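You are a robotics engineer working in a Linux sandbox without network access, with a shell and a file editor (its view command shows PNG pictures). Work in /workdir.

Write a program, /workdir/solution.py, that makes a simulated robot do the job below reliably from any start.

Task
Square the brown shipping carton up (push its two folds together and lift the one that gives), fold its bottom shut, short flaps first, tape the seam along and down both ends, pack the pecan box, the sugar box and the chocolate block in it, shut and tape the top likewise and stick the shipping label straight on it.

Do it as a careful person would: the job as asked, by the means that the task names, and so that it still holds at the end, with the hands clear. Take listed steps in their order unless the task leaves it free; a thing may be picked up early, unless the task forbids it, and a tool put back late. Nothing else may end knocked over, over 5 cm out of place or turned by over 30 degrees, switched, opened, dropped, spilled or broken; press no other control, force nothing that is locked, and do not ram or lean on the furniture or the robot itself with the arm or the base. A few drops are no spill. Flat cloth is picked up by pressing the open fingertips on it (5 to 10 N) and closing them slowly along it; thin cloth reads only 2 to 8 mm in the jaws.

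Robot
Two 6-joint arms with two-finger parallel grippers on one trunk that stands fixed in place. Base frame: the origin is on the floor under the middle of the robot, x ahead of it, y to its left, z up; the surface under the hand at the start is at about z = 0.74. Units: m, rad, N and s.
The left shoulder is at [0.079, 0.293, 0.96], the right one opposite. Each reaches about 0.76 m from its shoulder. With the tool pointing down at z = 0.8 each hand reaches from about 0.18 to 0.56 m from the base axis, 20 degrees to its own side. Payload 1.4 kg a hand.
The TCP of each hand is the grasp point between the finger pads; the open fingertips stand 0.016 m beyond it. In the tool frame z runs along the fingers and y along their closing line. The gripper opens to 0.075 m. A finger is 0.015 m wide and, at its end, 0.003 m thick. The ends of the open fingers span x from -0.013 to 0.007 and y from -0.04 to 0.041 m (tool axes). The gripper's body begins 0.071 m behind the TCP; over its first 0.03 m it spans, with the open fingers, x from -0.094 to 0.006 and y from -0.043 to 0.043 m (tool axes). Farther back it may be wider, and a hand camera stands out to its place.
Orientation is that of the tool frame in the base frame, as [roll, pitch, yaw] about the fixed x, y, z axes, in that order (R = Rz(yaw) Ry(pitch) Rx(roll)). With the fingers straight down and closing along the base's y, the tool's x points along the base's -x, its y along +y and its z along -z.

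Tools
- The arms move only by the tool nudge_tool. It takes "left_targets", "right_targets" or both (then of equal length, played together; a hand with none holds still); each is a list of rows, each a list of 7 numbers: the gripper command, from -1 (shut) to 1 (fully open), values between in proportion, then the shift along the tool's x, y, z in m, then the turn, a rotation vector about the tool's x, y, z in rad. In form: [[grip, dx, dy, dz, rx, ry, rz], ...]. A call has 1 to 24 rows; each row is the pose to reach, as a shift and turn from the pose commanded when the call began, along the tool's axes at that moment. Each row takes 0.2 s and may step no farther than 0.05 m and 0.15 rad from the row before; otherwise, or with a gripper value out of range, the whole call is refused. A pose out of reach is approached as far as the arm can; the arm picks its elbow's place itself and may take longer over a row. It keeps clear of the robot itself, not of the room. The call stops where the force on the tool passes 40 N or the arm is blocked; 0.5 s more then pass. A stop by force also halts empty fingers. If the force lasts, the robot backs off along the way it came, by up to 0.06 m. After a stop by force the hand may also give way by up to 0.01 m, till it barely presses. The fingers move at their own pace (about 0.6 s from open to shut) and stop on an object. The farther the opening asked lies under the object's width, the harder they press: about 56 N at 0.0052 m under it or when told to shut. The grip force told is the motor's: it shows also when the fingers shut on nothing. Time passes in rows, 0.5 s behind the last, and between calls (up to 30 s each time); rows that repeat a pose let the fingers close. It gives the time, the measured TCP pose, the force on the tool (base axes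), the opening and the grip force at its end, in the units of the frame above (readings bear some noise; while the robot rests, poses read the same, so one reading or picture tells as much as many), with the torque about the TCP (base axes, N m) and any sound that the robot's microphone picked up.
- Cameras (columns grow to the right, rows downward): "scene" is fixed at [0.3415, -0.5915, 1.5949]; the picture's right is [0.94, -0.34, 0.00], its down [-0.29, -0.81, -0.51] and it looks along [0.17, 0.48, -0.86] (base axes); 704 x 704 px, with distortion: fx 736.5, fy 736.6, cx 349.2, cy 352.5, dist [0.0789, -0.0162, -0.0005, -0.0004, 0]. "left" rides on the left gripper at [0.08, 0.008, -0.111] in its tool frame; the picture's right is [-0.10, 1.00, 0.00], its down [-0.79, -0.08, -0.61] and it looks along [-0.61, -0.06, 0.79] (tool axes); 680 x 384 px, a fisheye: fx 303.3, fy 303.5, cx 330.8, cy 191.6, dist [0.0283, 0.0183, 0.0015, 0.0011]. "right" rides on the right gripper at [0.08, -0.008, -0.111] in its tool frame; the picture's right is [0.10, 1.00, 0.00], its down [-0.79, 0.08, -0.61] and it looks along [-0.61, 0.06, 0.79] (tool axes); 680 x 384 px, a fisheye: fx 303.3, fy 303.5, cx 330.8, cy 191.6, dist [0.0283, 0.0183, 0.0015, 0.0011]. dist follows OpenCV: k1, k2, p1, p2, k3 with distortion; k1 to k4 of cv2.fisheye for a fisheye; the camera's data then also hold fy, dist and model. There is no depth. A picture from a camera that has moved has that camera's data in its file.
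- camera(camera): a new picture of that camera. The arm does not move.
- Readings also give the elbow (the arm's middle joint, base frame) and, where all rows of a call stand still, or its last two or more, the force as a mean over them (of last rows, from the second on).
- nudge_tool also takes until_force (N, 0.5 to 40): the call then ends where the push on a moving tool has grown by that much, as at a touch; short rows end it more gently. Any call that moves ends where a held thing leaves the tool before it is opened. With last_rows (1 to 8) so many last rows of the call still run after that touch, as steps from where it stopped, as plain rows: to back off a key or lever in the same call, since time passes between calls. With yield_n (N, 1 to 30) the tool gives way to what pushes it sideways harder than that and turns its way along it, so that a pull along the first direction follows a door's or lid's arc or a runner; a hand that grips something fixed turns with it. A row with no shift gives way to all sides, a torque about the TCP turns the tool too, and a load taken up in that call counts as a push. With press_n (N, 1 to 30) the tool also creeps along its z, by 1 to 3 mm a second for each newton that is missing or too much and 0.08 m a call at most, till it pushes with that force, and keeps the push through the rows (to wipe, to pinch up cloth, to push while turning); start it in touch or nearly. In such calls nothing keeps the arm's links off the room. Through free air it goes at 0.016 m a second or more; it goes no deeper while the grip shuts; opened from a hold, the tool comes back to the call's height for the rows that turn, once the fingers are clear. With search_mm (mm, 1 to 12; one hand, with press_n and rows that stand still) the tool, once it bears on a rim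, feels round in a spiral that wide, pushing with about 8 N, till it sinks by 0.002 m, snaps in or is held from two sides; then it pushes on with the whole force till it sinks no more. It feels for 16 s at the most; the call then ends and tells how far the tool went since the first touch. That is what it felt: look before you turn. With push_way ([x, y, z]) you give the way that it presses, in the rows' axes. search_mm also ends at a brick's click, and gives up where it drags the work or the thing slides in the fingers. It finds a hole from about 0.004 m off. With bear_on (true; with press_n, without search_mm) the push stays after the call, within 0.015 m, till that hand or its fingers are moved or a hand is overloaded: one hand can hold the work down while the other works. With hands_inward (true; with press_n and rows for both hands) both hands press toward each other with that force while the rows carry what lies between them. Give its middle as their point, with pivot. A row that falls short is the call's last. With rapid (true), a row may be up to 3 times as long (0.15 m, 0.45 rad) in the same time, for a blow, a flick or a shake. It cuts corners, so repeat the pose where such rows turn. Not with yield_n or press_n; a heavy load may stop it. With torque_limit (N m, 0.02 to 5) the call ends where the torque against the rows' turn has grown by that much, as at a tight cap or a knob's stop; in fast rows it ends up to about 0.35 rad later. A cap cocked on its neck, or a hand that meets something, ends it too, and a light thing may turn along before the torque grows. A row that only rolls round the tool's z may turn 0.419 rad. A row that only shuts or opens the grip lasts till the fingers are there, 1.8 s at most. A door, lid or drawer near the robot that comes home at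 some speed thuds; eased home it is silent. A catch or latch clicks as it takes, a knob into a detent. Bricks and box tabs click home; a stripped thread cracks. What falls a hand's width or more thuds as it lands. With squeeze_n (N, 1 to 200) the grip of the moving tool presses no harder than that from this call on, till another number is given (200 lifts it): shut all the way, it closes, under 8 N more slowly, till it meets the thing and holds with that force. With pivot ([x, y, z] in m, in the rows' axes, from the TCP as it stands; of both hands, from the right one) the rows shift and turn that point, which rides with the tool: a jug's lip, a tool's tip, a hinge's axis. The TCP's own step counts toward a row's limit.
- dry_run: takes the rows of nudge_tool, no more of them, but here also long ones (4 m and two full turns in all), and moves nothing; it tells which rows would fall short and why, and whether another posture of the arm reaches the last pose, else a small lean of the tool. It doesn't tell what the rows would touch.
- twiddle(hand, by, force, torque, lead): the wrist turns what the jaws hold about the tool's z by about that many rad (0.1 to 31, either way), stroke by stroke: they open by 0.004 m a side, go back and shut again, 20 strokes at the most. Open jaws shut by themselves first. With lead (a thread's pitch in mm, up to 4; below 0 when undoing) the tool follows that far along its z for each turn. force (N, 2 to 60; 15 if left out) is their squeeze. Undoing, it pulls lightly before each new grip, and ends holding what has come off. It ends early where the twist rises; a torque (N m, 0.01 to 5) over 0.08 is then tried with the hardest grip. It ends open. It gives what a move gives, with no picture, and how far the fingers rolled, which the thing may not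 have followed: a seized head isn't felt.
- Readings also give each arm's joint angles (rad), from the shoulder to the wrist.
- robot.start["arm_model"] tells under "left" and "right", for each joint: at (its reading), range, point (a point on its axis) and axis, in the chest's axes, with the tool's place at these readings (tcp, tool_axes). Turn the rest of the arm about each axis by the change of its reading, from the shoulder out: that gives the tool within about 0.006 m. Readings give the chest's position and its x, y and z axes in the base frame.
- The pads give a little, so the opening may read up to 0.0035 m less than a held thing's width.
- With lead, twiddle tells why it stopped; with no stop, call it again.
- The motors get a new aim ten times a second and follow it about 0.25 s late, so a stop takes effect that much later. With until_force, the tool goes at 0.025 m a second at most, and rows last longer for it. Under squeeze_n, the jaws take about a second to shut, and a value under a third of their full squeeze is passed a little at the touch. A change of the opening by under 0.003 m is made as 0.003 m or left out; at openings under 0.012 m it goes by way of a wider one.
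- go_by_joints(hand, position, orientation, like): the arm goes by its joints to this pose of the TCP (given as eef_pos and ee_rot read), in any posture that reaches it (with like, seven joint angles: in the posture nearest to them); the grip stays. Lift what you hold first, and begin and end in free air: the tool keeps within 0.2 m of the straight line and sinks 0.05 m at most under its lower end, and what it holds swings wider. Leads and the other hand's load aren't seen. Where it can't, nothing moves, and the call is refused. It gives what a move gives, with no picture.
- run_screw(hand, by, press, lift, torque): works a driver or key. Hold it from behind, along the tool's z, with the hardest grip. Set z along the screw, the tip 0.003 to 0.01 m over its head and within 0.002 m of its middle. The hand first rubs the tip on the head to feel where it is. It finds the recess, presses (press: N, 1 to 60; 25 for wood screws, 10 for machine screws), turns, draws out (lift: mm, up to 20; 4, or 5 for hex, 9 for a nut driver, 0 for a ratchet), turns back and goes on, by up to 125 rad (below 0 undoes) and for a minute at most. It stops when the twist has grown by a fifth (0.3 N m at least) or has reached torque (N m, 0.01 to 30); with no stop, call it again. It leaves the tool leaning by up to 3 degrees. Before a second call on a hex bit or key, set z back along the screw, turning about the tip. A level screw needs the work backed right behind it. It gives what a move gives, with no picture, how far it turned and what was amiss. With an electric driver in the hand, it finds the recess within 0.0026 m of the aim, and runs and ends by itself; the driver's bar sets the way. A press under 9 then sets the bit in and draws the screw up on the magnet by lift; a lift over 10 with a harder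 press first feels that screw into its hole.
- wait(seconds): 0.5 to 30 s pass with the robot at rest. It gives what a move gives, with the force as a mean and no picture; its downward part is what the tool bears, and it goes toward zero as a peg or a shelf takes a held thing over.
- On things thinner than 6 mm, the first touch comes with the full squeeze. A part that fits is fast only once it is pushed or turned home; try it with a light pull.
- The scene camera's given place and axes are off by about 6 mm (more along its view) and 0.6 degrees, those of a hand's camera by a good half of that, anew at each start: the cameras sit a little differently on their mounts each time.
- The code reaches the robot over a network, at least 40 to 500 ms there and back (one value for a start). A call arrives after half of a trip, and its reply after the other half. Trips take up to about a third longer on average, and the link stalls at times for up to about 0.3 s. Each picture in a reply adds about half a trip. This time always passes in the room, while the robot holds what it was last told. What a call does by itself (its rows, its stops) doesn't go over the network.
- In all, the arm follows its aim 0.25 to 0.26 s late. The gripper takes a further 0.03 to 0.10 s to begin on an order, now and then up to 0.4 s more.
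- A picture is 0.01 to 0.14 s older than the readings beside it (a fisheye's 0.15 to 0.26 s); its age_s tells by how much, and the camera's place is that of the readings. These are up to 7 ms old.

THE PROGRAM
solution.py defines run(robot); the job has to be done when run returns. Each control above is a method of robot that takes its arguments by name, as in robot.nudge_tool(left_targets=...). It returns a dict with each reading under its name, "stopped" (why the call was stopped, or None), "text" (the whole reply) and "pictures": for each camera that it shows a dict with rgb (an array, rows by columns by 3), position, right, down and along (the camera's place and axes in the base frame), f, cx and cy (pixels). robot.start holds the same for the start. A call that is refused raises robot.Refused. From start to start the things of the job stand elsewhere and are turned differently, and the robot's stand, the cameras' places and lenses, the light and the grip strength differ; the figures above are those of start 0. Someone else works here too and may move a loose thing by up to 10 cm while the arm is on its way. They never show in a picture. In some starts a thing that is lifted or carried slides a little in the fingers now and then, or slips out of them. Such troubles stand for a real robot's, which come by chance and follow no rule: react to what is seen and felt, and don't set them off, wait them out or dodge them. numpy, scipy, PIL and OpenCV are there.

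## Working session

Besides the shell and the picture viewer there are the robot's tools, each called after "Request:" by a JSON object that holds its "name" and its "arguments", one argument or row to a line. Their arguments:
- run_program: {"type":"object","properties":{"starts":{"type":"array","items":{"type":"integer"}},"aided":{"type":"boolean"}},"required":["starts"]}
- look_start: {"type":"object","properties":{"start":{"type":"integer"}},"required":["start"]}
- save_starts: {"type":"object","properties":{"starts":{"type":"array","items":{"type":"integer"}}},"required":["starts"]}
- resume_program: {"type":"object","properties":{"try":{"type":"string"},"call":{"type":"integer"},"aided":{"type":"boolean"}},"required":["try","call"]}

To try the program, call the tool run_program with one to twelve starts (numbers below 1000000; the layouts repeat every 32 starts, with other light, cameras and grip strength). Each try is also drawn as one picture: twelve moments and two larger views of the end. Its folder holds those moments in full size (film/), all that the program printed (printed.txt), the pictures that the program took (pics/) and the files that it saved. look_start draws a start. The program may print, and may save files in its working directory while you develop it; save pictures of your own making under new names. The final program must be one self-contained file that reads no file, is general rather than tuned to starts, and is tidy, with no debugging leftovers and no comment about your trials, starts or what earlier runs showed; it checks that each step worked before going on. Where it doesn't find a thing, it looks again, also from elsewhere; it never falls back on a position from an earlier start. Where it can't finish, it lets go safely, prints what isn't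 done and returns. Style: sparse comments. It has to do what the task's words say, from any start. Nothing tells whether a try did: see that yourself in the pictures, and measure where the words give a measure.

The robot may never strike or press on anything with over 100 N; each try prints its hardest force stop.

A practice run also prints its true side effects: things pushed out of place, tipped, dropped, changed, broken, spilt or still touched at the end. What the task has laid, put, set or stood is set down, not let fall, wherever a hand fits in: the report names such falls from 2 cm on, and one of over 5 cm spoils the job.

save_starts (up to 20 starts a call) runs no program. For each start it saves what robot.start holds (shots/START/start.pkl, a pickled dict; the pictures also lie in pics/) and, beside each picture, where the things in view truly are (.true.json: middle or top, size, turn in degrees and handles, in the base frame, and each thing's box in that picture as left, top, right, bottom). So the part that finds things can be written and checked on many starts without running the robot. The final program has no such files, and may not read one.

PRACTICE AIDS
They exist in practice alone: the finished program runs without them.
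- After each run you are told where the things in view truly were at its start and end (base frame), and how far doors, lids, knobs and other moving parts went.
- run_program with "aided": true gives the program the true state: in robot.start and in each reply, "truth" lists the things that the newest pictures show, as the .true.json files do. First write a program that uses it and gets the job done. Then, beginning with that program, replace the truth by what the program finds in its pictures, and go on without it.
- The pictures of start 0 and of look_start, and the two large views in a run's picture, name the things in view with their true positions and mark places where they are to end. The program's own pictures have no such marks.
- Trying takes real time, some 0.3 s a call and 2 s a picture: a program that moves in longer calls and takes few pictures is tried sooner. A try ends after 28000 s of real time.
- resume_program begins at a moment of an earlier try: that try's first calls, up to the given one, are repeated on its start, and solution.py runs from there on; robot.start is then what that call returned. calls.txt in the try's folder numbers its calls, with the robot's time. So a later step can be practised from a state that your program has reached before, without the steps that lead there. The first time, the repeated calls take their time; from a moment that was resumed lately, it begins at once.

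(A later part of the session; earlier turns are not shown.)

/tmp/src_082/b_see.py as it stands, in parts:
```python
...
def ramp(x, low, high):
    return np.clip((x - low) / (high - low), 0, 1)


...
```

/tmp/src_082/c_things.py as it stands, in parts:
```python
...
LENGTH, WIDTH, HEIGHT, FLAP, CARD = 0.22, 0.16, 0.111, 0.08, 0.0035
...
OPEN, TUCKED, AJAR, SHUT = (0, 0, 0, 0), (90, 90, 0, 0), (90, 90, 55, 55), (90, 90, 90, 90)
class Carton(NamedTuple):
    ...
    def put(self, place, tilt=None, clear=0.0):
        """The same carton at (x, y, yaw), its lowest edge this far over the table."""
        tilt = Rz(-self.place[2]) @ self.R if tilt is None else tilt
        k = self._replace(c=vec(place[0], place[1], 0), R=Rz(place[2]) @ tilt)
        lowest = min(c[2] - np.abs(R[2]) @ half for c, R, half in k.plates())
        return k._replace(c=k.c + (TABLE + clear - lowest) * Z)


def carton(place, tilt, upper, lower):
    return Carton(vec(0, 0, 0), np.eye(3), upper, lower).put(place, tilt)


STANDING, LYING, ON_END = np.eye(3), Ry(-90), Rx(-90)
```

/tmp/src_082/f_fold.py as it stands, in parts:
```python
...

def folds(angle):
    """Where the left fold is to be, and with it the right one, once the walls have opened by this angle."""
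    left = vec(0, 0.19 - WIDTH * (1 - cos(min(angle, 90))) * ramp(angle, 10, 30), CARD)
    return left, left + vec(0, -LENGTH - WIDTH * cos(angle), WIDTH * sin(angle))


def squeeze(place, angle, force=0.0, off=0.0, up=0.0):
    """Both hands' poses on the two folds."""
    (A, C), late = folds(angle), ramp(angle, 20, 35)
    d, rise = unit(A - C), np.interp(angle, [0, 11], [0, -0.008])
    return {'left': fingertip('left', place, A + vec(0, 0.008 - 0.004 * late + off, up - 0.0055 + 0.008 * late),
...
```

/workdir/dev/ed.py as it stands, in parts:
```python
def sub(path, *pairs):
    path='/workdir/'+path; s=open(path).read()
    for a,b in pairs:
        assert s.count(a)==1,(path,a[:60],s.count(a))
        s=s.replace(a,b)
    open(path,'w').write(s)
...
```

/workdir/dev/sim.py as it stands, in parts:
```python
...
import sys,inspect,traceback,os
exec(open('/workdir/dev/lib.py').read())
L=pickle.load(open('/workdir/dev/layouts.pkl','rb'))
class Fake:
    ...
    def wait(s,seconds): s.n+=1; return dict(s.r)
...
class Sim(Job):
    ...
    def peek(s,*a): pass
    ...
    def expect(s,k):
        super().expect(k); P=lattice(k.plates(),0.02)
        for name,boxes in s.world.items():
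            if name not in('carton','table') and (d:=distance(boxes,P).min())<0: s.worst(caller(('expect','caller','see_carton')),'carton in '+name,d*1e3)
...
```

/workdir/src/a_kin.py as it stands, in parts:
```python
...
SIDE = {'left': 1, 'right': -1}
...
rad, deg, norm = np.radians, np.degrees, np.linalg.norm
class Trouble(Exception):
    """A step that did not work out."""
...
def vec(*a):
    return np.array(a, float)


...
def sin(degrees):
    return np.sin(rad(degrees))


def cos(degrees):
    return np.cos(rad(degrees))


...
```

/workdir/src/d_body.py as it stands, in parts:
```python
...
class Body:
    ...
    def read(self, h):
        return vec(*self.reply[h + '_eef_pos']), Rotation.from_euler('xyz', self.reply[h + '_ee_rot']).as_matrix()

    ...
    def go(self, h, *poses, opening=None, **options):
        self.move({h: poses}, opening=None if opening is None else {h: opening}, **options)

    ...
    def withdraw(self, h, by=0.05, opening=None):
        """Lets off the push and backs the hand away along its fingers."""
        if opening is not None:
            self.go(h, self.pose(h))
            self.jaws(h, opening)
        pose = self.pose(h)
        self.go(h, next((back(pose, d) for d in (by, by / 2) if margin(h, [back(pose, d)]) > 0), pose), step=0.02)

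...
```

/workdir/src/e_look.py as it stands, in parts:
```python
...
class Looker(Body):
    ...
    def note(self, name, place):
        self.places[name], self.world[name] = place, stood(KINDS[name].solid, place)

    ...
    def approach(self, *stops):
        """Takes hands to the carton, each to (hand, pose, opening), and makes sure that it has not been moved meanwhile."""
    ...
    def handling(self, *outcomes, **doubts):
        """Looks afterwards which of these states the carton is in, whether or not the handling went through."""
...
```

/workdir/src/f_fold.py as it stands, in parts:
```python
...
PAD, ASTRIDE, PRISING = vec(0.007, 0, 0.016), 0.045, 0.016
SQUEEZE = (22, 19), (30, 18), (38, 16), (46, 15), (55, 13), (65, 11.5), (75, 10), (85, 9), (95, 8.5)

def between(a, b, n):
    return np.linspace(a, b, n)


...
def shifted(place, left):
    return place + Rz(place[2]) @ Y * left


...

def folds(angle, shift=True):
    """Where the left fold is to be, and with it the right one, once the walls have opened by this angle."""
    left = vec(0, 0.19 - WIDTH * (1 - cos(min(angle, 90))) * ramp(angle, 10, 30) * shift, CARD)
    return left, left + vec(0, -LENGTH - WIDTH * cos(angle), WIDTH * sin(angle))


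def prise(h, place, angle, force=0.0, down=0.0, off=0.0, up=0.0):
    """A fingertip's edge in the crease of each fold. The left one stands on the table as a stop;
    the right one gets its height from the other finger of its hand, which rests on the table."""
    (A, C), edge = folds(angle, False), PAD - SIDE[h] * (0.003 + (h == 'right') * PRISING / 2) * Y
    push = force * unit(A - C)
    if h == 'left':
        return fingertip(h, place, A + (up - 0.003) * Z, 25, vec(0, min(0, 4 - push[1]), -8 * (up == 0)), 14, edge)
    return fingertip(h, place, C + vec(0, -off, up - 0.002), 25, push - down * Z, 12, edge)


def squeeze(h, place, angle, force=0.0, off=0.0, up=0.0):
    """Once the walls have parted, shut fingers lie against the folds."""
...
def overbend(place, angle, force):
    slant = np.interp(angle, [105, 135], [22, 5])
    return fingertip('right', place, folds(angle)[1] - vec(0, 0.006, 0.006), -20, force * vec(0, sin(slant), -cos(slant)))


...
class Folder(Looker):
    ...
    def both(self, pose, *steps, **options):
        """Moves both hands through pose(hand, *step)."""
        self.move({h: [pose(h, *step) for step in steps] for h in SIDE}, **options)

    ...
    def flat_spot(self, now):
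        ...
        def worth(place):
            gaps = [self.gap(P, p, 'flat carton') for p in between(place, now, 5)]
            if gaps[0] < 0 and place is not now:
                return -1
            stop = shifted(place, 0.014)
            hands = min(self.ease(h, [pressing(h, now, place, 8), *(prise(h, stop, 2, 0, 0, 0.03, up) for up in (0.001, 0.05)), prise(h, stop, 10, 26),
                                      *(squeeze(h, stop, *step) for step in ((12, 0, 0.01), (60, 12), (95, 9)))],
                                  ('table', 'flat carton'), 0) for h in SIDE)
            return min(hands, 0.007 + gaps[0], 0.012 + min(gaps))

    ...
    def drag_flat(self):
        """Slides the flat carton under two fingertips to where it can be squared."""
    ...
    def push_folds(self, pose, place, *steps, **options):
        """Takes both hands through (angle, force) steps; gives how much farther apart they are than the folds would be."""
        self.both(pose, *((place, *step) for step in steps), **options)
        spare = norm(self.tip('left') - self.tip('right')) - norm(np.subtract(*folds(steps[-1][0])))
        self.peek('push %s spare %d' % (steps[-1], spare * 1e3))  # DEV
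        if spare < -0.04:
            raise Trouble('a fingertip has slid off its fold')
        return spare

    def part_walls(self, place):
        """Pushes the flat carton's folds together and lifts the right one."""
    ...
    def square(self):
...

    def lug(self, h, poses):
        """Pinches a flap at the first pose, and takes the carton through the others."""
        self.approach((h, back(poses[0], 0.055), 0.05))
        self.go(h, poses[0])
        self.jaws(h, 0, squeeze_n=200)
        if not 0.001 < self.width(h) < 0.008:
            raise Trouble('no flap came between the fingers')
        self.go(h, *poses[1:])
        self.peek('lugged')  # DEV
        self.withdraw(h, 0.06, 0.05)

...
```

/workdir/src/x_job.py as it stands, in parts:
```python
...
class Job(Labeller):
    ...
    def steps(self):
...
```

```bash
cd /workdir && cat src/a_kin.py && cat src/c_things.py && cat src/x_job.py && cat dev/hooks.py
```

```text
"""Squares a flat carton, tapes its bottom, packs it, tapes its top and labels it."""
import itertools
from contextlib import contextmanager, suppress
from functools import partial
from typing import NamedTuple

import cv2
import numpy as np
from scipy.spatial.distance import cdist
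from scipy.spatial.transform import Rotation

X, Y, Z = np.eye(3)
SIDE = {'left': 1, 'right': -1}
OTHER = {'left': 'right', 'right': 'left'}
TABLE = 0.74
rad, deg, norm = np.radians, np.degrees, np.linalg.norm


class Trouble(Exception):
    """A step that did not work out."""


# ---------------------------------------------------------------- geometry

def vec(*a):
    return np.array(a, float)


def unit(v):
    return np.asarray(v, float) / norm(v)


def sin(degrees):
    return np.sin(rad(degrees))


def cos(degrees):
    return np.cos(rad(degrees))


def wrap(degrees, period=360):
    return (degrees + period / 2) % period - period / 2


def rotv(v):
    return cv2.Rodrigues(np.asarray(v, float))[0]


def logr(R):
    return Rotation.from_matrix(R).as_rotvec()


def Rx(degrees):
    return rotv(X * rad(degrees))


def Ry(degrees):
    return rotv(Y * rad(degrees))


def Rz(degrees):
    return rotv(Z * rad(degrees))


def cross(a, b):
    return vec(a[1] * b[2] - a[2] * b[1], a[2] * b[0] - a[0] * b[2], a[0] * b[1] - a[1] * b[0])


def frame(z, x):
    z = unit(z)
    x = unit(x - z * (x @ z))
    return np.column_stack([x, cross(z, x), z])


def heading(v):
    return deg(np.arctan2(v[1], v[0]))


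def box(centre, size, R=np.eye(3)):
    return np.asarray(centre, float), R, np.asarray(size, float) / 2


def placed(boxes, p, R):
    return [(p + R @ c, R @ A, half) for c, A, half in boxes]


def distance(boxes, P):
    """How far each point lies outside the nearest box."""
    c, R, half = (np.array(column) for column in zip(*boxes))
    d = np.abs((P - c[:, None]) @ R) - half[:, None]
    return (norm(np.maximum(d, 0), axis=-1) + np.minimum(d.max(-1), 0)).min(0)


def lattice(boxes, step):
    """Points that fill the boxes."""
    out = []
    for c, R, half in boxes:
        ticks = [np.linspace(-h, h, int(2 * h / step) + 2) if h > 0.003 else [0] for h in half]
        out.append(c + np.array(list(itertools.product(*ticks))) @ R.T)
    return np.vstack(out)


def balls(a, b, n, r, r2=None):
    return np.column_stack([np.linspace(a, b, n), np.linspace(r, r2 or r, n)])


def apart(A, B):
    """The gap between two sets of balls."""
    return (cdist(A[:, :3], B[:, :3]) - A[:, 3:] - B[:, 3]).min()


# ---------------------------------------------------------------- the arms

DOWN = frame(-Z, -X)
TIP = vec(0, 0, 0.016)
LOW = vec(-2.583, -1.536, 0.035, -1.536, 0.035, -2.059)
HIGH = vec(3.019, 2.059, 3.054, 1.536, 3.107, 2.059)
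STIFFNESS = vec(80, 80, 80, 10, 10, 10)
TRUNK = [box([0, 0, 0.8], [0.1, 0.1, 1.6]), box([0.06, 0, 0.872], [0.22, 0.9, 0.044]),
         *(box([0.06, y, 0.95], [0.11, 0.11, 0.12]) for y in (-0.3, 0.3))]


def ik(h, p, R):
    """Joint angles for a tool pose, and the least distance to a joint limit (below 0: out of reach)."""
    s, z = SIDE[h], R[:, 2]
    w = p - 0.1663 * z - 0.044 * R[:, 0] - vec(0.06, 0.3 * s, 0.96)
    az = np.arctan2(w[1], w[0])
    e, n = vec(np.cos(az), np.sin(az), 0), vec(-np.sin(az), np.cos(az), 0)
    pitch = np.arctan2(z @ e, z[2]) % (2 * np.pi)
    a, b = w @ e - 0.02 - 0.074 * np.sin(pitch), w[2] - 0.074 * np.cos(pitch)
    l1, l2 = 0.264, np.hypot(0.06, 0.245)
    c = (a * a + b * b - l1 * l1 - l2 * l2) / (2 * l1 * l2)
    bend = np.arccos(np.clip(c, -1, 1))
    q2 = np.arctan2(a, b) - np.arctan2(l2 * np.sin(bend), l1 + l2 * np.cos(bend))
    q3 = bend + np.arctan2(0.06, 0.245)
    x0 = np.cos(pitch) * e - np.sin(pitch) * Z
    q6 = -s * np.arctan2(R[:, 0] @ cross(z, x0), R[:, 0] @ x0)
    q = vec(-s * az, q2, q3, pitch - q2 - q3, np.arccos(np.clip(-s * (z @ n), -1, 1)), q6)
    return q, min((q - LOW).min(), (HIGH - q).min(), 10 * (l1 + l2 - np.hypot(a, b)) - 0.015)


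def links(h, q):
    """Shoulder, elbow, fourth joint and wrist."""
    e = vec(np.cos(q[0]), -SIDE[h] * np.sin(q[0]), 0)
    upper, fore, across, last = (np.sin(t) * e + np.cos(t) * Z
                                 for t in (q[1], q[1] + q[2], q[1] + q[2] + np.pi / 2, q[1] + q[2] + q[3]))
    shoulder = vec(0.06, 0.3 * SIDE[h], 0.96) + 0.02 * e
    elbow = shoulder + 0.264 * upper
    fourth = elbow + 0.245 * fore - 0.06 * across
    return shoulder, elbow, fourth, fourth + 0.074 * last


def fk(h, q):
    s = SIDE[h]
    R = rotv(Z * -s * q[0]) @ rotv(Y * q[1:4].sum()) @ rotv(X * s * (np.pi / 2 - q[4])) @ rotv(Z * -s * q[5])
    return links(h, q)[3] + 0.1663 * R[:, 2] + 0.044 * R[:, 0], R


def axes(h, q):
    """A point on each joint's axis, and its direction."""
    s = SIDE[h]
    shoulder, elbow, fourth, wrist = links(h, q)
    A = rotv(Z * -s * q[0])
    B = A @ rotv(Y * q[1:4].sum())
    z = B @ rotv(X * s * (np.pi / 2 - q[4])) @ Z
    return (np.array([vec(0.06, 0.3 * s, 0.96), shoulder, elbow, fourth, wrist, wrist]),
            np.array([-s * Z, A @ Y, A @ Y, A @ Y, -s * B @ X, -s * z]))


def torques(h, q, point, force):
    P, A = axes(h, q)
    return (A * np.cross(point - P, force)).sum(1)


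def own_weight(h, q):
    """Roughly the torques that the arm's weight puts on its joints."""
    P, A = axes(h, q)
    p, R = fk(h, q)
    middles = np.array([(P[1] + P[2]) / 2, (P[2] + P[3]) / 2, (P[3] + P[4]) / 2, p + R @ vec(-0.04, 0, -0.11)])
    borne = vec(14, 10, 4.5, 8) * (np.arange(6)[:, None] < [2, 3, 4, 6])
    levers = borne @ middles - borne.sum(1)[:, None] * P
    return A[:, 1] * levers[:, 0] - A[:, 0] * levers[:, 1]


def loaded(h, p, R, *loads):
    """The pose to command so that the soft arm rests at (p, R) while it exerts these (point, force) loads."""
    q = ik(h, p, R)[0]
    return fk(h, q + sum(torques(h, q, point, force) for point, force in loads) / STIFFNESS)


def touch(h, point, R, force=np.zeros(3), at=TIP):
    """The command that brings the tool's point `at` to `point`, pushing with `force`."""
    return loaded(h, point - R @ at, R, (point, force))


def back(pose, by):
    return pose[0] - by * pose[1][:, 2], pose[1]


def hand_balls(width):
    """The gripper with its camera as balls (x, y, z, radius) in the tool frame."""
    parts = [balls([-0.044, 0, -0.11], [-0.044, 0, -0.15], 3, 0.03), balls([0, 0, -0.118], [0.08, 0, -0.115], 6, 0.01, 0.019)]
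    for s, (x0, x1) in itertools.product((-1, 1), ((0.002, -0.005), (-0.004, -0.044), (-0.008, -0.083))):
        parts.append(balls([x0, s * (width / 2 + 0.002), 0.012], [x1, s * (width / 2 + 0.012), -0.052], 7, 0.005, 0.013))
    parts += [balls([-0.081, y, -0.086], [-0.007, y, -0.086], 5, 0.017) for y in (-0.029, 0, 0.029)]
    return np.vstack(parts)


def arm_balls(h, q, hand):
    p, R = fk(h, q)
    shoulder, elbow, fourth, wrist = links(h, q)
    motor = unit(cross(rotv(Z * -SIDE[h] * q[0]) @ Y, wrist - fourth))
    return np.vstack([np.column_stack([p + hand[:, :3] @ R.T, hand[:, 3]]),
                      balls(shoulder, elbow, 5, 0.05), balls(elbow, fourth, 8, 0.05, 0.04), balls(fourth, wrist, 2, 0.04),
                      balls(wrist - 0.03 * motor, wrist - 0.065 * motor, 2, 0.037)])


# ---------------------------------------------------------------- the things

LENGTH, WIDTH, HEIGHT, FLAP, CARD = 0.22, 0.16, 0.111, 0.08, 0.0035
GOODS = {'pecan box': vec(0.115, 0.055, 0.045), 'sugar box': vec(0.1, 0.052, 0.044), 'chocolate block': vec(0.085, 0.05, 0.026)}
LABEL = vec(0.114, 0.076, 0.001)
FEEDER_TOP = TABLE + 0.075
GUN_HEIGHT = TABLE + 0.029
ROLL, ROLLER, GUN_MIDDLE, GUN_WEIGHT = vec(0.0305, 0.009, 0), vec(0.1415, -0.051, 0), vec(0.029, 0.003, 0), 4.4


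class Kind(NamedTuple):
    """What a thing looks like: boxes by colour to search for and to fit the outline of, and boxes to keep off."""
    patches: dict
    edges: dict
    solid: list


def disc(centre, radius, height, n=6):
    return [box(centre, [1.98 * radius, 1.98 * radius * np.tan(np.pi / 2 / n), height], Rz(180 * i / n)) for i in range(n)]


def flat_carton():
    """y runs from the right fold to the left one."""
    plates = [box([0, y, TABLE + z], [HEIGHT + 2 * FLAP - 2 * CARD * (wide == WIDTH), wide, CARD], Rx(rise))
              for y, z, wide, rise in ((0.08, 0.002, LENGTH, 0), (0.11, 0.008, WIDTH, -2), (-0.11, 0.005, WIDTH, -2), (-0.08, 0.011, LENGTH, 0))]
    return Kind({'card': plates}, {'warm': plates}, [box([0, 0, TABLE + 0.006], [HEIGHT + 2 * FLAP, LENGTH + WIDTH, 0.012])])


def packet(size, patches, edge):
    whole = [box([0, 0, TABLE + size[2] / 2], size)]
    return Kind(dict.fromkeys(patches, whole), {edge: whole}, whole)


def gun(z=0.0):
    """Lying on its side, x runs from the handle to the roller."""
    handle, hub = [box([-0.091, -0.017, z], [0.125, 0.022, 0.03])], disc(ROLL + (z + 0.0245) * Z, 0.037, 0.002)
    return Kind({'red': handle + hub[::2]}, {'red': handle + hub, 'warm': handle + disc(ROLL + z * Z, 0.054, 0.048)},
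                [*handle, box(ROLL + z * Z, [0.108, 0.108, 0.058]), box([0.11, -0.035, z], [0.087, 0.056, 0.056])])


def feeder():
    """The label lies about the origin, and its free end stands out toward -x."""
    body, white = box([0.026, 0, TABLE + 0.037], [0.118, 0.12, 0.074]), box([-0.009, 0, FEEDER_TOP], LABEL - 0.018 * X)
    return Kind({'white': [white], 'slate': [box([0.03, y, TABLE + 0.04], [0.1, 0.012, 0.06]) for y in (-0.052, 0.052)]},
                {'white': [white]}, [body, box([0, 0, FEEDER_TOP], LABEL)])


def leaflet():
    """It leans back from the middle of its foot."""
    def spots(places, size):
        return placed([box([0, y, z], size) for y, z in places], TABLE * Z, Ry(30))
    drawings = [*itertools.product((0.15, 0.05, -0.05), (0.227, 0.137)), (-0.15, 0.23), (0.1, 0.05), (-0.1, 0.06)]
    blanks = [(-0.15, 0.14), (0, 0.05), (0.18, 0.05), (-0.18, 0.05)]
    sheet = spots([(0, 0.15)], [0.002, 0.42, 0.3])
    return Kind({'warm': spots(drawings, [0.002, 0.05, 0.05]), 'white': spots(blanks, [0.002, 0.05, 0.07])}, {'white': sheet}, sheet)


KINDS = {'flat carton': flat_carton(), 'tape gun': gun(GUN_HEIGHT), 'label': feeder(), 'leaflet': leaflet(),
         'pecan box': packet(GOODS['pecan box'], ['orange'], 'warm'),
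         'sugar box': packet(GOODS['sugar box'], ['blue', 'blue or white'], 'blue or white'),
         'chocolate block': packet(GOODS['chocolate block'], ['red'], 'warm')}


def stood(boxes, place):
    return placed(boxes, vec(place[0], place[1], 0), Rz(place[2]))


def on_table(parts):
    """The shape of rigid parts that stand at (x, y, yaw)."""
    return lambda place: {colour: stood(boxes, place) for colour, boxes in parts.items()}


FLAPS = 'left', 'right', 'near', 'far'
OPEN, TUCKED, AJAR, SHUT = (0, 0, 0, 0), (90, 90, 0, 0), (90, 90, 55, 55), (90, 90, 90, 90)


class Carton(NamedTuple):
    """The squared carton with its flaps' angles. Its axes: v across the seam, u along it, and toward the upper end."""
    c: np.ndarray
    R: np.ndarray
    upper: tuple
    lower: tuple
    skew: float = 0.0

    @property
    def v(self):
        return self.R[:, 0]

    @property
    def u(self):
        return self.R[:, 1]

    @property
    def place(self):
        yaw = heading(self.v) if abs(self.v[2]) < 0.7 else heading(self.u) - 90
        return vec(*self.c[:2], yaw)

    def at(self, v, u, z):
        """A point, from the middle of the upper end."""
        return self.c + self.R @ vec(v, u, HEIGHT / 2 + z)

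    def flap(self, name, angle, end=1):
        """The middle of a flap's hinge, the way from there to its free edge, and its outer normal."""
        s, askew, up = 1 if name in ('left', 'far') else -1, self.R @ Rz(self.skew), end * self.R[:, 2]
        if name in SIDE:
            hinge, out = s * (LENGTH + CARD) / 2 * self.u + (HEIGHT / 2 - CARD) * up, s * askew[:, 1]
        else:
            hinge, out = s * (WIDTH + CARD) / 2 * askew[:, 0] + HEIGHT / 2 * up, s * self.v
        return self.c + hinge, cos(angle) * up - sin(angle) * out, cos(angle) * out + sin(angle) * up

    def plates(self):
        boxes = []
        for name, upper, lower in zip(FLAPS, self.upper, self.lower):
            wide = WIDTH if name in SIDE else LENGTH
            hinge, d, n = self.flap(name, 0)
            boxes.append(box(hinge - d * ((hinge - self.c) @ d), [HEIGHT, wide + CARD, CARD], frame(n, d)))
            for end, angle in ((1, upper), (-1, lower)):
                hinge, d, n = self.flap(name, angle, end)
                boxes.append(box(hinge + d * FLAP / 2, [FLAP, wide, CARD], frame(n, d)))
        return boxes

    def put(self, place, tilt=None, clear=0.0):
        """The same carton at (x, y, yaw), its lowest edge this far over the table."""
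        tilt = Rz(-self.place[2]) @ self.R if tilt is None else tilt
        k = self._replace(c=vec(place[0], place[1], 0), R=Rz(place[2]) @ tilt)
        lowest = min(c[2] - np.abs(R[2]) @ half for c, R, half in k.plates())
        return k._replace(c=k.c + (TABLE + clear - lowest) * Z)


def carton(place, tilt, upper, lower):
    return Carton(vec(0, 0, 0), np.eye(3), upper, lower).put(place, tilt)


STANDING, LYING, ON_END = np.eye(3), Ry(-90), Rx(-90)


# ---------------------------------------------------------------- the job

class Job(Labeller):

    def survey(self):
        self.calibrate()
        self.home = self.places['tape gun']
        self.nearest = min(self.places[name][0] for name in GOODS)

    def steps(self):
        return [('find the things', self.survey),
                ('square the carton up', self.square),
                ('stand it bottom up', self.stand_up),
                ("fold the bottom's short flaps", self.fold_short),
                ('shut and tape the bottom', self.seal),
                ('turn the carton over', self.turn_over),
                *((f'pack the {name}', partial(self.pack, name)) for name in GOODS),
                ("fold the top's short flaps", self.fold_short),
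                ('shut and tape the top', self.seal),
                ('stick the label on', self.label),
                ('put the tape gun back', lambda: self.bring_gun(self.home))]

    def work(self):
        steps = self.steps()
        for i, (name, step) in enumerate(steps):
            if self.skip(i): continue  # DEV
            for _ in range(4):
                try:
                    step()
                    break
                except Trouble as trouble:
                    print(f'{name}: {trouble}')
                    self.failed(name, trouble)  # DEV
                    self.let_go()
            else:
                print('Not done:', '; '.join(name for name, _ in steps[i:]))
                return


def run(robot):
    return develop(robot)  # DEV
    Job(robot).work()


import base64, pickle, time, traceback
np.set_printoptions(precision=3, suppress=True, linewidth=200)
OUT = []


class Done(Exception): pass


class Spy:
    def __init__(s, robot): s.robot, s.start, s.n, s.truth, s.Refused = robot, robot.start, 0, {}, robot.Refused
    def __getattr__(s, name):
        def call(**kw):
            r = getattr(s.robot, name)(**kw); s.n += 1
            if name == 'camera': s.truth = {t['name'].replace('brown shipping carton', 'c'): t for t in r.get('truth') or []}
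            return r
        return call


def true_carton(T):
    walls = [n for n in T if n.endswith('wall')]
    if not walls: return None
    h = -unit(T[walls[0]]['axis']); a = None
    for n, t in T.items():
        if 'flap' not in n: continue
        s = n.split(); ax = np.array(t['axis']) * (1 if s[2] == 'top' else -1)
        if s[1] in ('front', 'back'): a = ax * (1 if s[1] == 'back' else -1); break
        a = np.cross(ax * (1 if s[1] == 'left' else -1), h) * -1
    if a is None: return None
    a = unit(a - h * (a @ h)); w = np.cross(h, a)
    th = T[walls[0]]['now'] if 'back' not in walls[0] else 180 - T[walls[0]]['now']
    off = {'left': 0.11175 * a, 'right': -0.11175 * a, 'back': 0.08175 * (-cos(th) * a + sin(th) * w)}
    c = np.mean([np.array(T[n]['centre']) - off[n.split()[1]] for n in walls], 0)
    return c, np.column_stack([a, w, h]), th, {''.join(x[0] for x in n.split()[1:3]): round(t['now']) for n, t in sorted(T.items()) if 'flap' in n}


def mm(v): return '(' + ' '.join('%d' % round(x * 1e3) for x in v) + ')'
def xyy(p): return '(%d %d %d)' % (round(p[0] * 1e3), round(p[1] * 1e3), round(p[2]))


class Dev(Job):
    pending = None
    def say(s, *a, quiet=False):
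        line = ' '.join(str(np.round(x, 3)) if isinstance(x, (np.ndarray, float)) else str(x) for x in a)
        print('#%d' % s.robot.n, line)
        if not quiet and LOUD(s.stage): OUT.append(line)
    def shoot(s, name):
        v = super().shoot(name); s.seen.update(s.robot.truth)
        s.shots.append(dict(n=s.robot.n, name=name, read=v.read, hands=v.hands, told=v.told, f=v.f, c=v.c, k=v.k, fisheye=v.fisheye, grey=v.grey, truth=s.robot.truth, stage=s.stage))
        return v
    def move(s, *a, **kw):
        s.seen = {}; t = s.reply['time']
        try: return super().move(*a, **kw)
        except Slipped:
            OUT.append('SLIP #%d %.1fs %s' % (s.robot.n, s.reply['time'] - t, ' '.join(h[0] + mm(s.pose(h)[0]) for h in a[0]))); print(OUT[-1], s.reply['text'][:300]); raise
    def truth_line(s):
        k = true_carton(s.seen)
        if k is None: return 'unseen'
        c, K, th, fl = k
        tilt = deg(np.arccos(np.abs(K[2]).max()))
        return 'c%s y%d th%d%s %s' % (mm(c), wrap(heading(K[:, 0]) - 90 if abs(K[2, 0]) < 0.7 else heading(K[:, 1]), 180), th, ' tilt%d' % tilt if tilt > 2 else '', ' '.join('%s%d' % x for x in fl.items() if abs(x[1]) > 2))
    def peek(s, tag, cam=None):
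        hands = ' '.join('%s%s F%s' % (h[0], mm(s.tip(h)), s.push(h, s.tip(h)).round().astype(int)) for h in SIDE)
        if not PEEK(s.stage): return s.say(tag, hands, quiet=True)
        for c in [cam] if cam else ('scene', 'left', 'right'):
            if cam or true_carton(s.seen) is None: s.shoot(c)
        things = ' '.join('%s%s y%d t%d' % (n[:3], mm(t['centre']), t['yaw'], t['tilt']) for n, t in s.seen.items() if n in GOODS and cam)
        s.say(tag, s.truth_line(), things); s.say('   ', hands, quiet=True)
    def peek_gun(s, k, cam=None):
        if not PEEK(s.stage): return
        if cam: s.shoot(cam)
        for c in ('scene', 'left', 'right'):
            s.shoot(c); t = s.seen.get('red tape gun'); K = true_carton(s.seen)
            if t and K: break
        else: return
        u = K[1][:, 0] * np.sign(K[1][:, 0] @ k.u); k = k._replace(c=K[0], R=frame(Z, cross(u, Z)))
        g = vec(*t['centre']); d = vec(*t['handles'][0]) - g
        beta = deg(np.arctan2(d[2], d @ k.u) + np.arctan2(0.017, 0.0935)); side = deg(np.arcsin(d @ k.v / 0.095))
        r = g + gun_axes(k, beta) @ ROLLER - k.at(0, 0, 0) - k.v * sin(side) * 0.14
        s.say('roller true', mm(k.R.T @ r), 'b%d s%d' % (beta, side), 'est', mm(s.last_at), s.truth_line())
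    def log_stroke(s, st, want, at, g, G):
        s.last_at = at
        s.say('stroke', np.array(want), 'e', mm(at - vec(0, *want[:2])), 'F', (st.k.R.T @ s.push('right', g + G @ ROLLER, (g + G @ GUN_MIDDLE, GUN_WEIGHT * Z))).round(1), s.reply.get('heard') or '', quiet=True)
    def log_match(s, name, guess, place, share, length):
        T, e = {**s.first, **s.seen}, ''
        t = T.get({'tape gun': 'red tape gun', 'label': 'shipping label', 'flat carton': 'c back wall'}.get(name, name))
        if t:
            p = vec(*t['centre'][:2], t.get('yaw', 0) + 90 * (name == 'label'))
            if name == 'flat carton': yaw = heading(-vec(*t['axis'])); p = vec(*(vec(*t['centre']) + Rz(yaw) @ Y * 0.08)[:2], yaw)
            e = xyy(vec(*(place - p)[:2], wrap(place[2] - p[2], 180)))
        s.say('saw', name[:7], xyy(place), 'e' + e, '%.2f %.1f' % (share, length), quiet=share > 0.7 and name != 'flat carton')
    def log_carton(s, guess, k, share, length):
        s.say('saw k', xyy(k.place), 'sk%d' % k.skew, np.round(k.upper).astype(int), '%.2f %.1f' % (share, length), '|', s.truth_line())
    def log_label(s, off, share, length, values):
        t, K, k, T = s.seen.get('shipping label'), true_carton(s.seen), s.carton, ''
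        if t and K:
            u = K[1][:, 0] * np.sign(K[1][:, 0] @ k.u); kt = k._replace(c=K[0], R=frame(Z, cross(u, Z)))
            T = 'true %s y%.1f t%d %s' % (mm(kt.R.T @ (vec(*t['centre']) - kt.at(LABEL_V, 0, 0))), wrap(t['yaw'] - heading(kt.v), 180), t['tilt'], t['foot_top_z'])
        s.say('label', mm(off[:2]), '%.1f %.2f %.1f' % (off[2], share, length), T)
    def checkpoint(s, tag):
        d = {k: v for k, v in s.__dict__.items() if k not in ('robot', 'reply', 'shots', 'seen', 'rig', 'carton', 'views')}
        d.update(error=s.rig.error, grey=s.rig.grey, k=s.carton and tuple(s.carton), calls=s.robot.n)
        pickle.dump(d, open('ck_%s%s.pkl' % (s.stage, tag), 'wb'))
        print('CK %s%s call %d time %.0f real %.0f' % (s.stage, tag, s.robot.n, s.reply['time'], time.time() - s.t0))
    def skip(s, i):
        if i < s.stage: return True
        s.stage = i; s.checkpoint(''); OUT.append('[%d]' % i)
        if i > LAST: raise Done
    def failed(s, name, trouble):
        OUT.append('FAIL %s: %s' % (name, str(trouble)[:150])); print('#%d' % s.robot.n, ' '.join('%s:%d' % (f.name, f.lineno) for f in traceback.extract_tb(trouble.__traceback__)))
        if STRICT: s.shoot('scene'); raise Done


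def develop(robot):
    job = Dev(Spy(robot)); job.shots, job.seen, job.stage = [], {}, 0
    job.first = {t['name'].replace('brown shipping carton', 'c'): t for t in robot.start.get('truth') or []}
    if STATE:
        d = pickle.loads(base64.b64decode(STATE)); job.rig.error, job.rig.grey, k = d.pop('error'), d.pop('grey'), d.pop('k')
        job.carton, job.robot.n = k and Carton(*k), d.pop('calls'); job.__dict__.update(d)
        for h in SIDE:
            if norm(job.sent[h][0] - job.read(h)[0]) > 0.012 and not len(job.load[h]):
                OUT.append('RESYNC ' + h); job.reply = job.robot.go_by_joints(hand=h, position=list(job.reply[h + '_eef_pos']), orientation=list(job.reply[h + '_ee_rot']))
                job.sent[h], job.opening[h] = job.read(h), job.width(h)
    job.t0 = time.time()
    try:
        BODY(job) if BODY else job.work()
    except Done: pass
    except Exception: OUT.append(traceback.format_exc()[-600:])
    pickle.dump((job.shots, job.rig.error), open('shots.pkl', 'wb'))
    print("\t" * 0 + " " * (2100 - min(TAIL, len('\n'.join(OUT)))) + '\n' + '\n'.join(OUT)[-TAIL:] + '\ncalls %d time %.0f real %.0f' % (job.robot.n, job.reply['time'], time.time() - job.t0))
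```

```bash
cd /workdir && grep -l "blocked" runs/*/printed.txt | wc -l; grep -h -A1 "was blocked" runs/0[6-8]*/printed.txt | cut -c1-170 | head -40; cat dev/lib.py | head -40; sed -n 1,60p /tmp/src_082/f_fold.py | grep -n -A22 "def squeeze"; grep -n -A28 "def square" /tmp/src_082/f_fold.py
```

```text
14
square the carton up: stopped in row 1 (left hand): the arm was blocked (hand on something outside); the commanded pose is now the measured one
Traceback (most recent call last):
--
<run_path>.Trouble: stopped in row 1 (left hand): the arm was blocked (hand on something outside); the commanded pose is now the measured one

--
FAIL square the carton up: stopped in row 1 (left hand): the arm was blocked (hand on something outside); the commanded pose is now the measured one
FAIL square the carton up: the carton is not square
--
square the carton up: stopped in row 3 (left hand): the arm was blocked (hand on something outside); the commanded pose is now the measured one
Traceback (most recent call last):
--
<run_path>.Trouble: stopped in row 3 (left hand): the arm was blocked (hand on something outside); the commanded pose is now the measured one

--
square the carton up: stopped in row 4 (left hand): the arm was blocked (hand on something outside); the commanded pose is now the measured one
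Traceback (most recent call last):
--
<run_path>.Trouble: stopped in row 4 (left hand): the arm was blocked (hand on something outside); the commanded pose is now the measured one

--
FAIL square the carton up: stopped in row 3 (left hand): the arm was blocked (hand on something outside); the commanded pose is now the measured one
FAIL square the carton up: stopped in row 4 (left hand): the arm was blocked (hand on something outside); the commanded pose is now the measured one
FAIL square the carton up: the carton is not square
--
square the carton up: stopped in row 2 (left hand): the arm was blocked (hand on something outside); the commanded pose is now the measured one
Traceback (most recent call last):
--
<run_path>.Trouble: stopped in row 2 (left hand): the arm was blocked (hand on something outside); the commanded pose is now the measured one

--
FAIL square the carton up: stopped in row 2 (left hand): the arm was blocked (hand on something outside); the commanded pose is now the measured one
FAIL square the carton up: the carton is not square
--
square the carton up: stopped in row 1 (left hand): the arm was blocked (hand on something outside); the commanded pose is now the measured one
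Traceback (most recent call last):
--
<run_path>.Trouble: stopped in row 1 (left hand): the arm was blocked (hand on something outside); the commanded pose is now the measured one

--
import glob,pickle,json,time,sys
from PIL import Image
for f in sorted(glob.glob('/workdir/src/[a-x]_*.py')): exec(compile(open(f).read(),f,'exec'))
np.set_printoptions(precision=4, suppress=True, linewidth=200)
def rpy(r): return Rotation.from_euler('xyz', r).as_matrix()
def dataset(start,run='064'):
    data,st,T=pickle.load(open(f'/workdir/runs/{run}_start{start}/data.pkl','rb')); rig=Rig()
    return [View(c,p,{h:(vec(*r[h+'_eef_pos']),rpy(r[h+'_ee_rot'])) for h in SIDE},{h:hand_balls(r[h+'_width']) for h in SIDE},rig) for c,p,r in data],rig,T
def flat_true(T):
    w=T['c back wall']; yaw=heading(-vec(*w['axis'])); return vec(*(vec(*w['centre'])+Rz(yaw)@vec(0,0.08,0))[:2],yaw)
def draw(view,parts,cover=(),reach=6,gamma=0.8,im=None):
    im=np.clip(255*(view.rgb/255)**gamma,0,255).astype(np.uint8).copy() if im is None else im
    for colour,boxes in parts.items():
        keep,uv,n=outline(view,boxes,edge_marks(boxes,0.008),cover)
        if not len(keep): continue
        m=find_edges(view,colour,uv,n,reach)
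        for p,x in zip(uv,m): cv2.circle(im,tuple((p*4).round().astype(int).tolist()),5,(0,255,0) if abs(x)<2 else (255,0,255),-1,shift=2)
    return im
def save(ims,cols=1,w=None,path='/tmp/a.png'):
    if w: ims=[cv2.resize(i,(w,int(w*i.shape[0]/i.shape[1])),interpolation=cv2.INTER_AREA) for i in ims]
    rows=[ims[i:i+cols] for i in range(0,len(ims),cols)]; w=max(i.shape[1] for i in ims)
    W=np.zeros((sum(max(i.shape[0] for i in r) for r in rows),w*cols,3),np.uint8); y=0
    for r in rows:
        for k,i in enumerate(r): W[y:y+i.shape[0],k*w:k*w+i.shape[1]]=i if i.ndim==3 else i[...,None]
        y+=max(i.shape[0] for i in r)
    Image.fromarray(W).save(path)
def layout(s):
    T={}
    for c in ('scene','left','right'):
        for t in json.load(open(f'/workdir/shots/{s}/pics/000_{c}.true.json'))['things']: T[t['name'].replace('brown shipping carton','c')]=t
    return T
def places(T):
    out={}
    for n,t in T.items():
        if n in GOODS: out[n]=vec(*t['centre'][:2],t['yaw'])
        if n=='red tape gun': out['tape gun']=vec(*t['centre'][:2],t['yaw'])
        if n=='shipping label': out['label']=vec(*t['centre'][:2],wrap(t['yaw']+90))
        if n=='c back wall': out['flat carton']=flat_true(T)
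    return out
def shots(run):
37:def squeeze(place, angle, force=0.0, off=0.0, up=0.0):
38-    """Both hands' poses on the two folds."""
39-    (A, C), late = folds(angle), ramp(angle, 20, 35)
40-    d, rise = unit(A - C), np.interp(angle, [0, 11], [0, -0.008])
41-    return {'left': fingertip('left', place, A + vec(0, 0.008 - 0.004 * late + off, up - 0.0055 + 0.008 * late),
42-                              np.interp(angle, [20, 55, 105], [7, 15, 57]),
43-                              vec(0, -force * d[1], -min(force, 2) * (1 - late) - 0.7 * force * d[2] * late)),
44-            'right': fingertip('right', place, C + vec(0, np.interp(angle, [20, 90], [0, -0.004]) - off, up + rise),
45-                               np.interp(angle, [20, 90], [7, -15]), force * d)}
46-
47-
48-def overbend(place, angle, force):
49-    slant = np.interp(angle, [105, 135], [22, 5])
50-    return fingertip('right', place, folds(angle)[1] - vec(0, 0.006, 0.006), -20, force * vec(0, sin(slant), -cos(slant)))
51-
52-
53-def pinch(k, name, angle, along, lean, roll):
54-    """The jaws across a flap; lean turns the fingers in the flap's plane."""
55-    hinge, d, n = k.flap(name, angle)
56-    side = k.v if name in SIDE else k.u
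57-    z = side * sin(lean) - d * cos(lean)
58-    return hinge + 0.057 * d + along * side, frame(z, cross(roll * n, z))
59-
154:    def square(self):
155-        if self.carton is None:
156-            place, angle = self.drag_flat(), 0
157-        else:
158-            angle = 90 + self.carton.skew
159-            place = self.carton.place + Rz(self.carton.place[2]) @ Y * (LENGTH / 2 + WIDTH / 2 * cos(angle) - folds(angle)[0][1])
160-
161-        def hands(h, *step):
162-            return squeeze(place, *step)[h]
163-
164-        for h in SIDE:
165-            self.travel(h, hands(h, angle, 0, 0.018, 0.06), 0)
166-        self.both(hands, (angle, 0, 0.018), (angle, 0, 0.018))
167-        self.both(hands, (angle, 3), step=0.008)
168-        self.peek('contact')  # DEV
169-        if angle < 11:
170-            for force in (10, 17, 22, 26, 28):
171-                self.both(hands, (11, force))
172-            self.peek('pressed')  # DEV
173-        for a, force in zip(*SQUEEZE):
174-            if a > angle:
175-                self.both(hands, (a, force))
176-                if a in (30, 55, 75, 95): self.peek(a)  # DEV
177-        self.world.pop('flat carton', None)
178-        self.expect(carton(place + Rz(place[2]) @ Y * -0.06, LYING, OPEN, OPEN))
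179-        self.go('right', overbend(place, 105, 10))
180-        self.withdraw('left', 0.1)
181-        self.peek('alone')  # DEV
182-        self.go('right', *(overbend(place, a, 10) for a in (115, 125, 137)))
```

```bash
cd /workdir && for s in 3 8 11; do echo == $s; grep -A1 "push (" runs/090_start$s/printed.txt | cut -c1-150 | sed -n 5,22p; done; ls runs/090_start0 runs/090_start0/film
```

```text
== 3
#74 push (33, 18) spare 0 c(403 23 790) y9 th34  
#74     l(362 191 738) F[  5 -15 -12] r(440 -153 830) F[-3 13 -4]
#79 push (22, 19) spare -7 c(407 6 771) y10 th19  
#79     l(363 181 740) F[  5 -18  -4] r(443 -173 792) F[-3 16 -3]
#81 push (30, 18) spare -7 c(412 -5 785) y10 th30  
#81     l(367 166 745) F[  4 -17  -1] r(450 -178 815) F[-3 15 -4]
#83 push (38, 16) spare -6 c(416 -9 796) y10 th38 tilt2  
#83     l(374 156 748) F[  4 -16   0] r(451 -179 833) F[-3 13 -5]
#85 push (46, 15) spare -9 c(420 -15 809) y11 th50 tilt2  
#85     l(378 139 749) F[  4 -15   0] r(456 -175 858) F[-3 12 -8]
#87 push (55, 13) spare -13 c(425 -22 819) y12 th63 tilt2  
#87     l(383 120 750) F[  3 -13   0] r(460 -169 877) F[-2  9 -8]
#89 push (65, 11.5) spare -88 c(432 -44 844) y8 th108 tilt10  
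#89     l(408 58 778) F[ 1 -4 -1] r(445 -150 877) F[-1  3 -4]
--
#117 push (55, 13) spare -28 c(426 -46 814) y9 th61  
#117     l(411 91 761) F[  3 -13  -3] r(454 -195 874) F[-1  8 -9]
#119 push (65, 11.5) spare -93 c(431 -77 825) y5 th101  
== 8
#87 push (33, 18) spare -1 c(422 57 791) y10 th36  
#87     l(374 226 738) F[  5 -14 -12] r(459 -114 833) F[-3 13 -5]
#92 push (22, 19) spare -8 c(428 38 771) y11 th20  
#92     l(379 216 740) F[  5 -17  -3] r(462 -136 791) F[-4 16 -3]
#94 push (30, 18) spare -8 c(433 30 785) y11 th30  
#94     l(385 203 745) F[  4 -17   0] r(467 -140 815) F[-4 15 -5]
#96 push (38, 16) spare -8 c(438 24 798) y10 th40 tilt2  
#96     l(393 192 750) F[  3 -16   1] r(469 -140 835) F[-3 13 -5]
#98 push (46, 15) spare -10 c(442 20 809) y10 th51 tilt2  
#98     l(399 179 752) F[  3 -15   0] r(471 -136 856) F[-2 11 -7]
#100 push (55, 13) spare -17 c(448 14 821) y11 th65 tilt4  
#100     l(407 159 753) F[  2 -13   1] r(475 -129 877) F[-2  8 -9]
#102 push (65, 11.5) spare -102 c(452 -9 846) y7 th111 tilt12  
#102     l(427 90 785) F[ 2 -4 -2] r(459 -108 875) F[-1  3 -4]
--
#130 push (55, 13) spare -30 c(446 -20 813) y6 th59  
#130     l(438 121 765) F[  3 -13  -5] r(461 -167 872) F[ 0  9 -9]
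#132 push (65, 11.5) spare -35 c(457 -31 820) y3 th71  
== 11
#74 push (33, 18) spare 0 c(458 24 791) y1 th36  
#74     l(433 211 739) F[  2 -13 -10] r(461 -140 833) F[ 0 15 -5]
#79 push (22, 19) spare -8 c(458 13 772) y1 th20  
#79     l(434 206 742) F[  2 -17  -4] r(456 -154 791) F[ 0 17 -3]
#81 push (30, 18) spare -8 c(464 3 786) y0 th30  
#81     l(447 192 749) F[  0 -17  -1] r(456 -160 813) F[ 0 16 -5]
#83 push (38, 16) spare -8 c(468 -3 799) y-2 th40 tilt2  
#83     l(457 182 755) F[ -1 -15   1] r(455 -161 831) F[ 0 14 -5]
#85 push (46, 15) spare -8 c(470 -9 808) y-2 th48 tilt4  
#85     l(459 169 758) F[  0 -15  -1] r(457 -161 848) F[ 0 12 -5]
#87 push (55, 13) spare -16 c(474 -17 821) y-1 th63 tilt4  
#87     l(460 147 759) F[  0 -13  -1] r(465 -155 872) F[ 0 10 -8]
#89 push (65, 11.5) spare -93 c(469 -42 840) y-1 th108 tilt9  
#89     l(456 76 777) F[ 0 -3  2] r(458 -131 873) F[-1  4 -2]
--
#117 push (46, 15) spare -21 c(459 -50 807) y-6 th52  
#117     l(464 116 755) F[ -1 -13   0] r(441 -195 858) F[  3  13 -10]
#119 push (55, 13) spare -75 c(460 -68 824) y-6 th90  
runs/090_start0:
calls.txt
ck_0.pkl
ck_1.pkl
film
film.png
pics
printed.txt
shots.pkl
solution.py

runs/090_start0/film:
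00_0s.png
01_16s.png
02_39s.png
03_67s.png
04_88s.png
05_106s.png
06_114s.png
07_137s.png
08_159s.png
09_182s.png
10_207s.png
11_231s.png
```

```bash
cd /workdir && cat > /tmp/e1.py <<'EOF'
import sys; sys.path.insert(0,'/workdir/dev')
from ed import *
p='/workdir/src/f_fold.py'
sub(p,
("SQUEEZE = (22, 19), (30, 18),", "SQUEEZE = (15, 13), (18, 16), (22, 18), (30, 18),"),
('''def folds(angle, shift=True):
    """Where the left fold is to be, and with it the right one, once the walls have opened by this angle."""
    left = vec(0, 0.19 - WIDTH * (1 - cos(min(angle, 90))) * ramp(angle, 10, 30) * shift, CARD)
    return left, left + vec(0, -LENGTH - WIDTH * cos(angle), WIDTH * sin(angle))
''','''def folds(angle):
    """The left fold and the right one, once the walls have opened by this angle."""
    left = vec(0, 0.19, CARD)
    return left, left + vec(0, -LENGTH - WIDTH * cos(angle), WIDTH * sin(angle))


def slid(place, angle, share=1.0):
    """The carton slides to the right as it opens, so that it needs no more room than it did flat."""
    return shifted(place, -share * WIDTH * (1 - cos(min(angle, 90))) * ramp(angle, 10, 30))
'''),
("folds(angle, False), PAD","folds(angle), PAD"),
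("*(squeeze(h, stop, *step) for step in ((12, 0, 0.01), (60, 12), (95, 9)))],", "*(squeeze(h, slid(stop, step[0]), *step) for step in ((12, 0, 0.01), (60, 12), (95, 9)))],"),
('''        self.peek('push %s spare %d' % (steps[-1], spare * 1e3))  # DEV
        if spare < -0.04:
''','''        self.peek('push %s spare %d lag %s' % (steps[-1], spare * 1e3, [round(norm(self.sent[h][0] - self.read(h)[0]) * 1e3) for h in SIDE]))  # DEV
        if spare < -0.04 and steps[-1][0] < 50:
'''))
between(p,"    def square(self):","    def lug(self",'''    def square(self):
        angle = 90 + self.carton.skew if self.carton else 0
        flat, angle = angle < 6, max(angle, 12)
        if flat:
            if self.carton:
                self.note('flat carton', self.carton.place)
                del self.world['carton']
            self.carton = None
            place = self.drag_flat()
            del self.world['flat carton']
            self.expect(carton(place, LYING, OPEN, OPEN)._replace(skew=-88.0).put(place))
        share = np.interp(angle, [12, 30], [1, 0])
        place = slid(shifted(self.carton.place, 0.014 if flat else WIDTH / 2 * (cos(angle) - 1)), angle, -share)
        outcomes = [self.carton._replace(skew=float(a - 90)).put(shifted(slid(place, a + 30, share), WIDTH / 2 * (1 - cos(a)))) for a in (90, 65, 40, 10)]
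        with self.handling(*outcomes, skew=12):
            start, end = slid(place, angle, share), slid(place, 90, share)
            if flat:
                self.part_walls(place)
            else:
                self.approach(*((h, squeeze(h, start, angle, 0, 0.02, 0.06), 0) for h in SIDE))
                self.both(squeeze, (start, angle, 0, 0.02, 0.018))
            self.both(squeeze, (start, angle, 0, 0.012), (start, angle, 3), (start, angle, 10), step=0.008)
            self.peek('seated')  # DEV
            for step in SQUEEZE:
                if step[0] > angle and self.push_folds(squeeze, slid(place, step[0], share), step) > 0.035:
                    raise Trouble('the folds do not give')
            self.go('right', overbend(end, 105, 10))
            self.withdraw('left', 0.1)
            self.go('right', *(overbend(end, a, 10) for a in (115, 125, 137)))
            self.wait(15)
            self.peek('over')  # DEV
            self.go('right', *(overbend(end, a, force) for a, force in ((110, 5), (90, 0), (75, -1), (60, -2))))
            self.withdraw('right')
        if abs(self.carton.skew) > 14:
            raise Trouble('the carton is not square')

''')
EOF
cat dev/ed.py; python3 /tmp/e1.py && grep -n "def ramp" -A3 src/b_see.py && python3 dev/sim.py 0 last=1 | tail -5 && python3 dev/build.py last=1 peek=1 loud=99 strict=1 tail=300
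```

```text
def sub(path, *pairs):
    path='/workdir/'+path; s=open(path).read()
    for a,b in pairs:
        assert s.count(a)==1,(path,a[:60],s.count(a))
        s=s.replace(a,b)
    open(path,'w').write(s)
def between(path,a,b,new):
    path='/workdir/'+path; s=open(path).read(); i=s.index(a); j=s.index(b,i) if b else len(s); open(path,'w').write(s[:i]+new+s[j:])Traceback (most recent call last):
  File "/tmp/e1.py", line 4, in <module>
    sub(p,
    ~~~^^^
    ("SQUEEZE = (22, 19), (30, 18),", "SQUEEZE = (15, 13), (18, 16), (22, 18), (30, 18),"),
    ^^^^^^^^^^^^^^^^^^^^^^^^^^^^^^^^^^^^^^^^^^^^^^^^^^^^^^^^^^^^^^^^^^^^^^^^^^^^^^^^^^^^^^^
    ...<19 lines>...
            if spare < -0.04 and steps[-1][0] < 50:
            ^^^^^^^^^^^^^^^^^^^^^^^^^^^^^^^^^^^^^^^
    '''))
    ^^^^^
  File "/workdir/dev/ed.py", line 2, in sub
    path='/workdir/'+path; s=open(path).read()
                             ~~~~^^^^^^
FileNotFoundError: [Errno 2] No such file or directory: '/workdir//workdir/src/f_fold.py'
```

```bash
cd /workdir && sed -i "s#p='/workdir/src/f_fold.py'#p='src/f_fold.py'#" /tmp/e1.py && python3 /tmp/e1.py && grep -n "def ramp" -A3 src/b_see.py && python3 dev/sim.py 0 last=1 | tail -5 && sed -i 's/2100 - min/2600 - min/' dev/hooks.py && python3 dev/build.py last=1 peek=1 loud=99 strict=1 tail=300
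```

```text
119:def ramp(x, low, high):
120-    return np.clip((x - low) / (high - low), 0, 1)
121-
122-
0 calls 42 rows 267 pics 15 4s 
```

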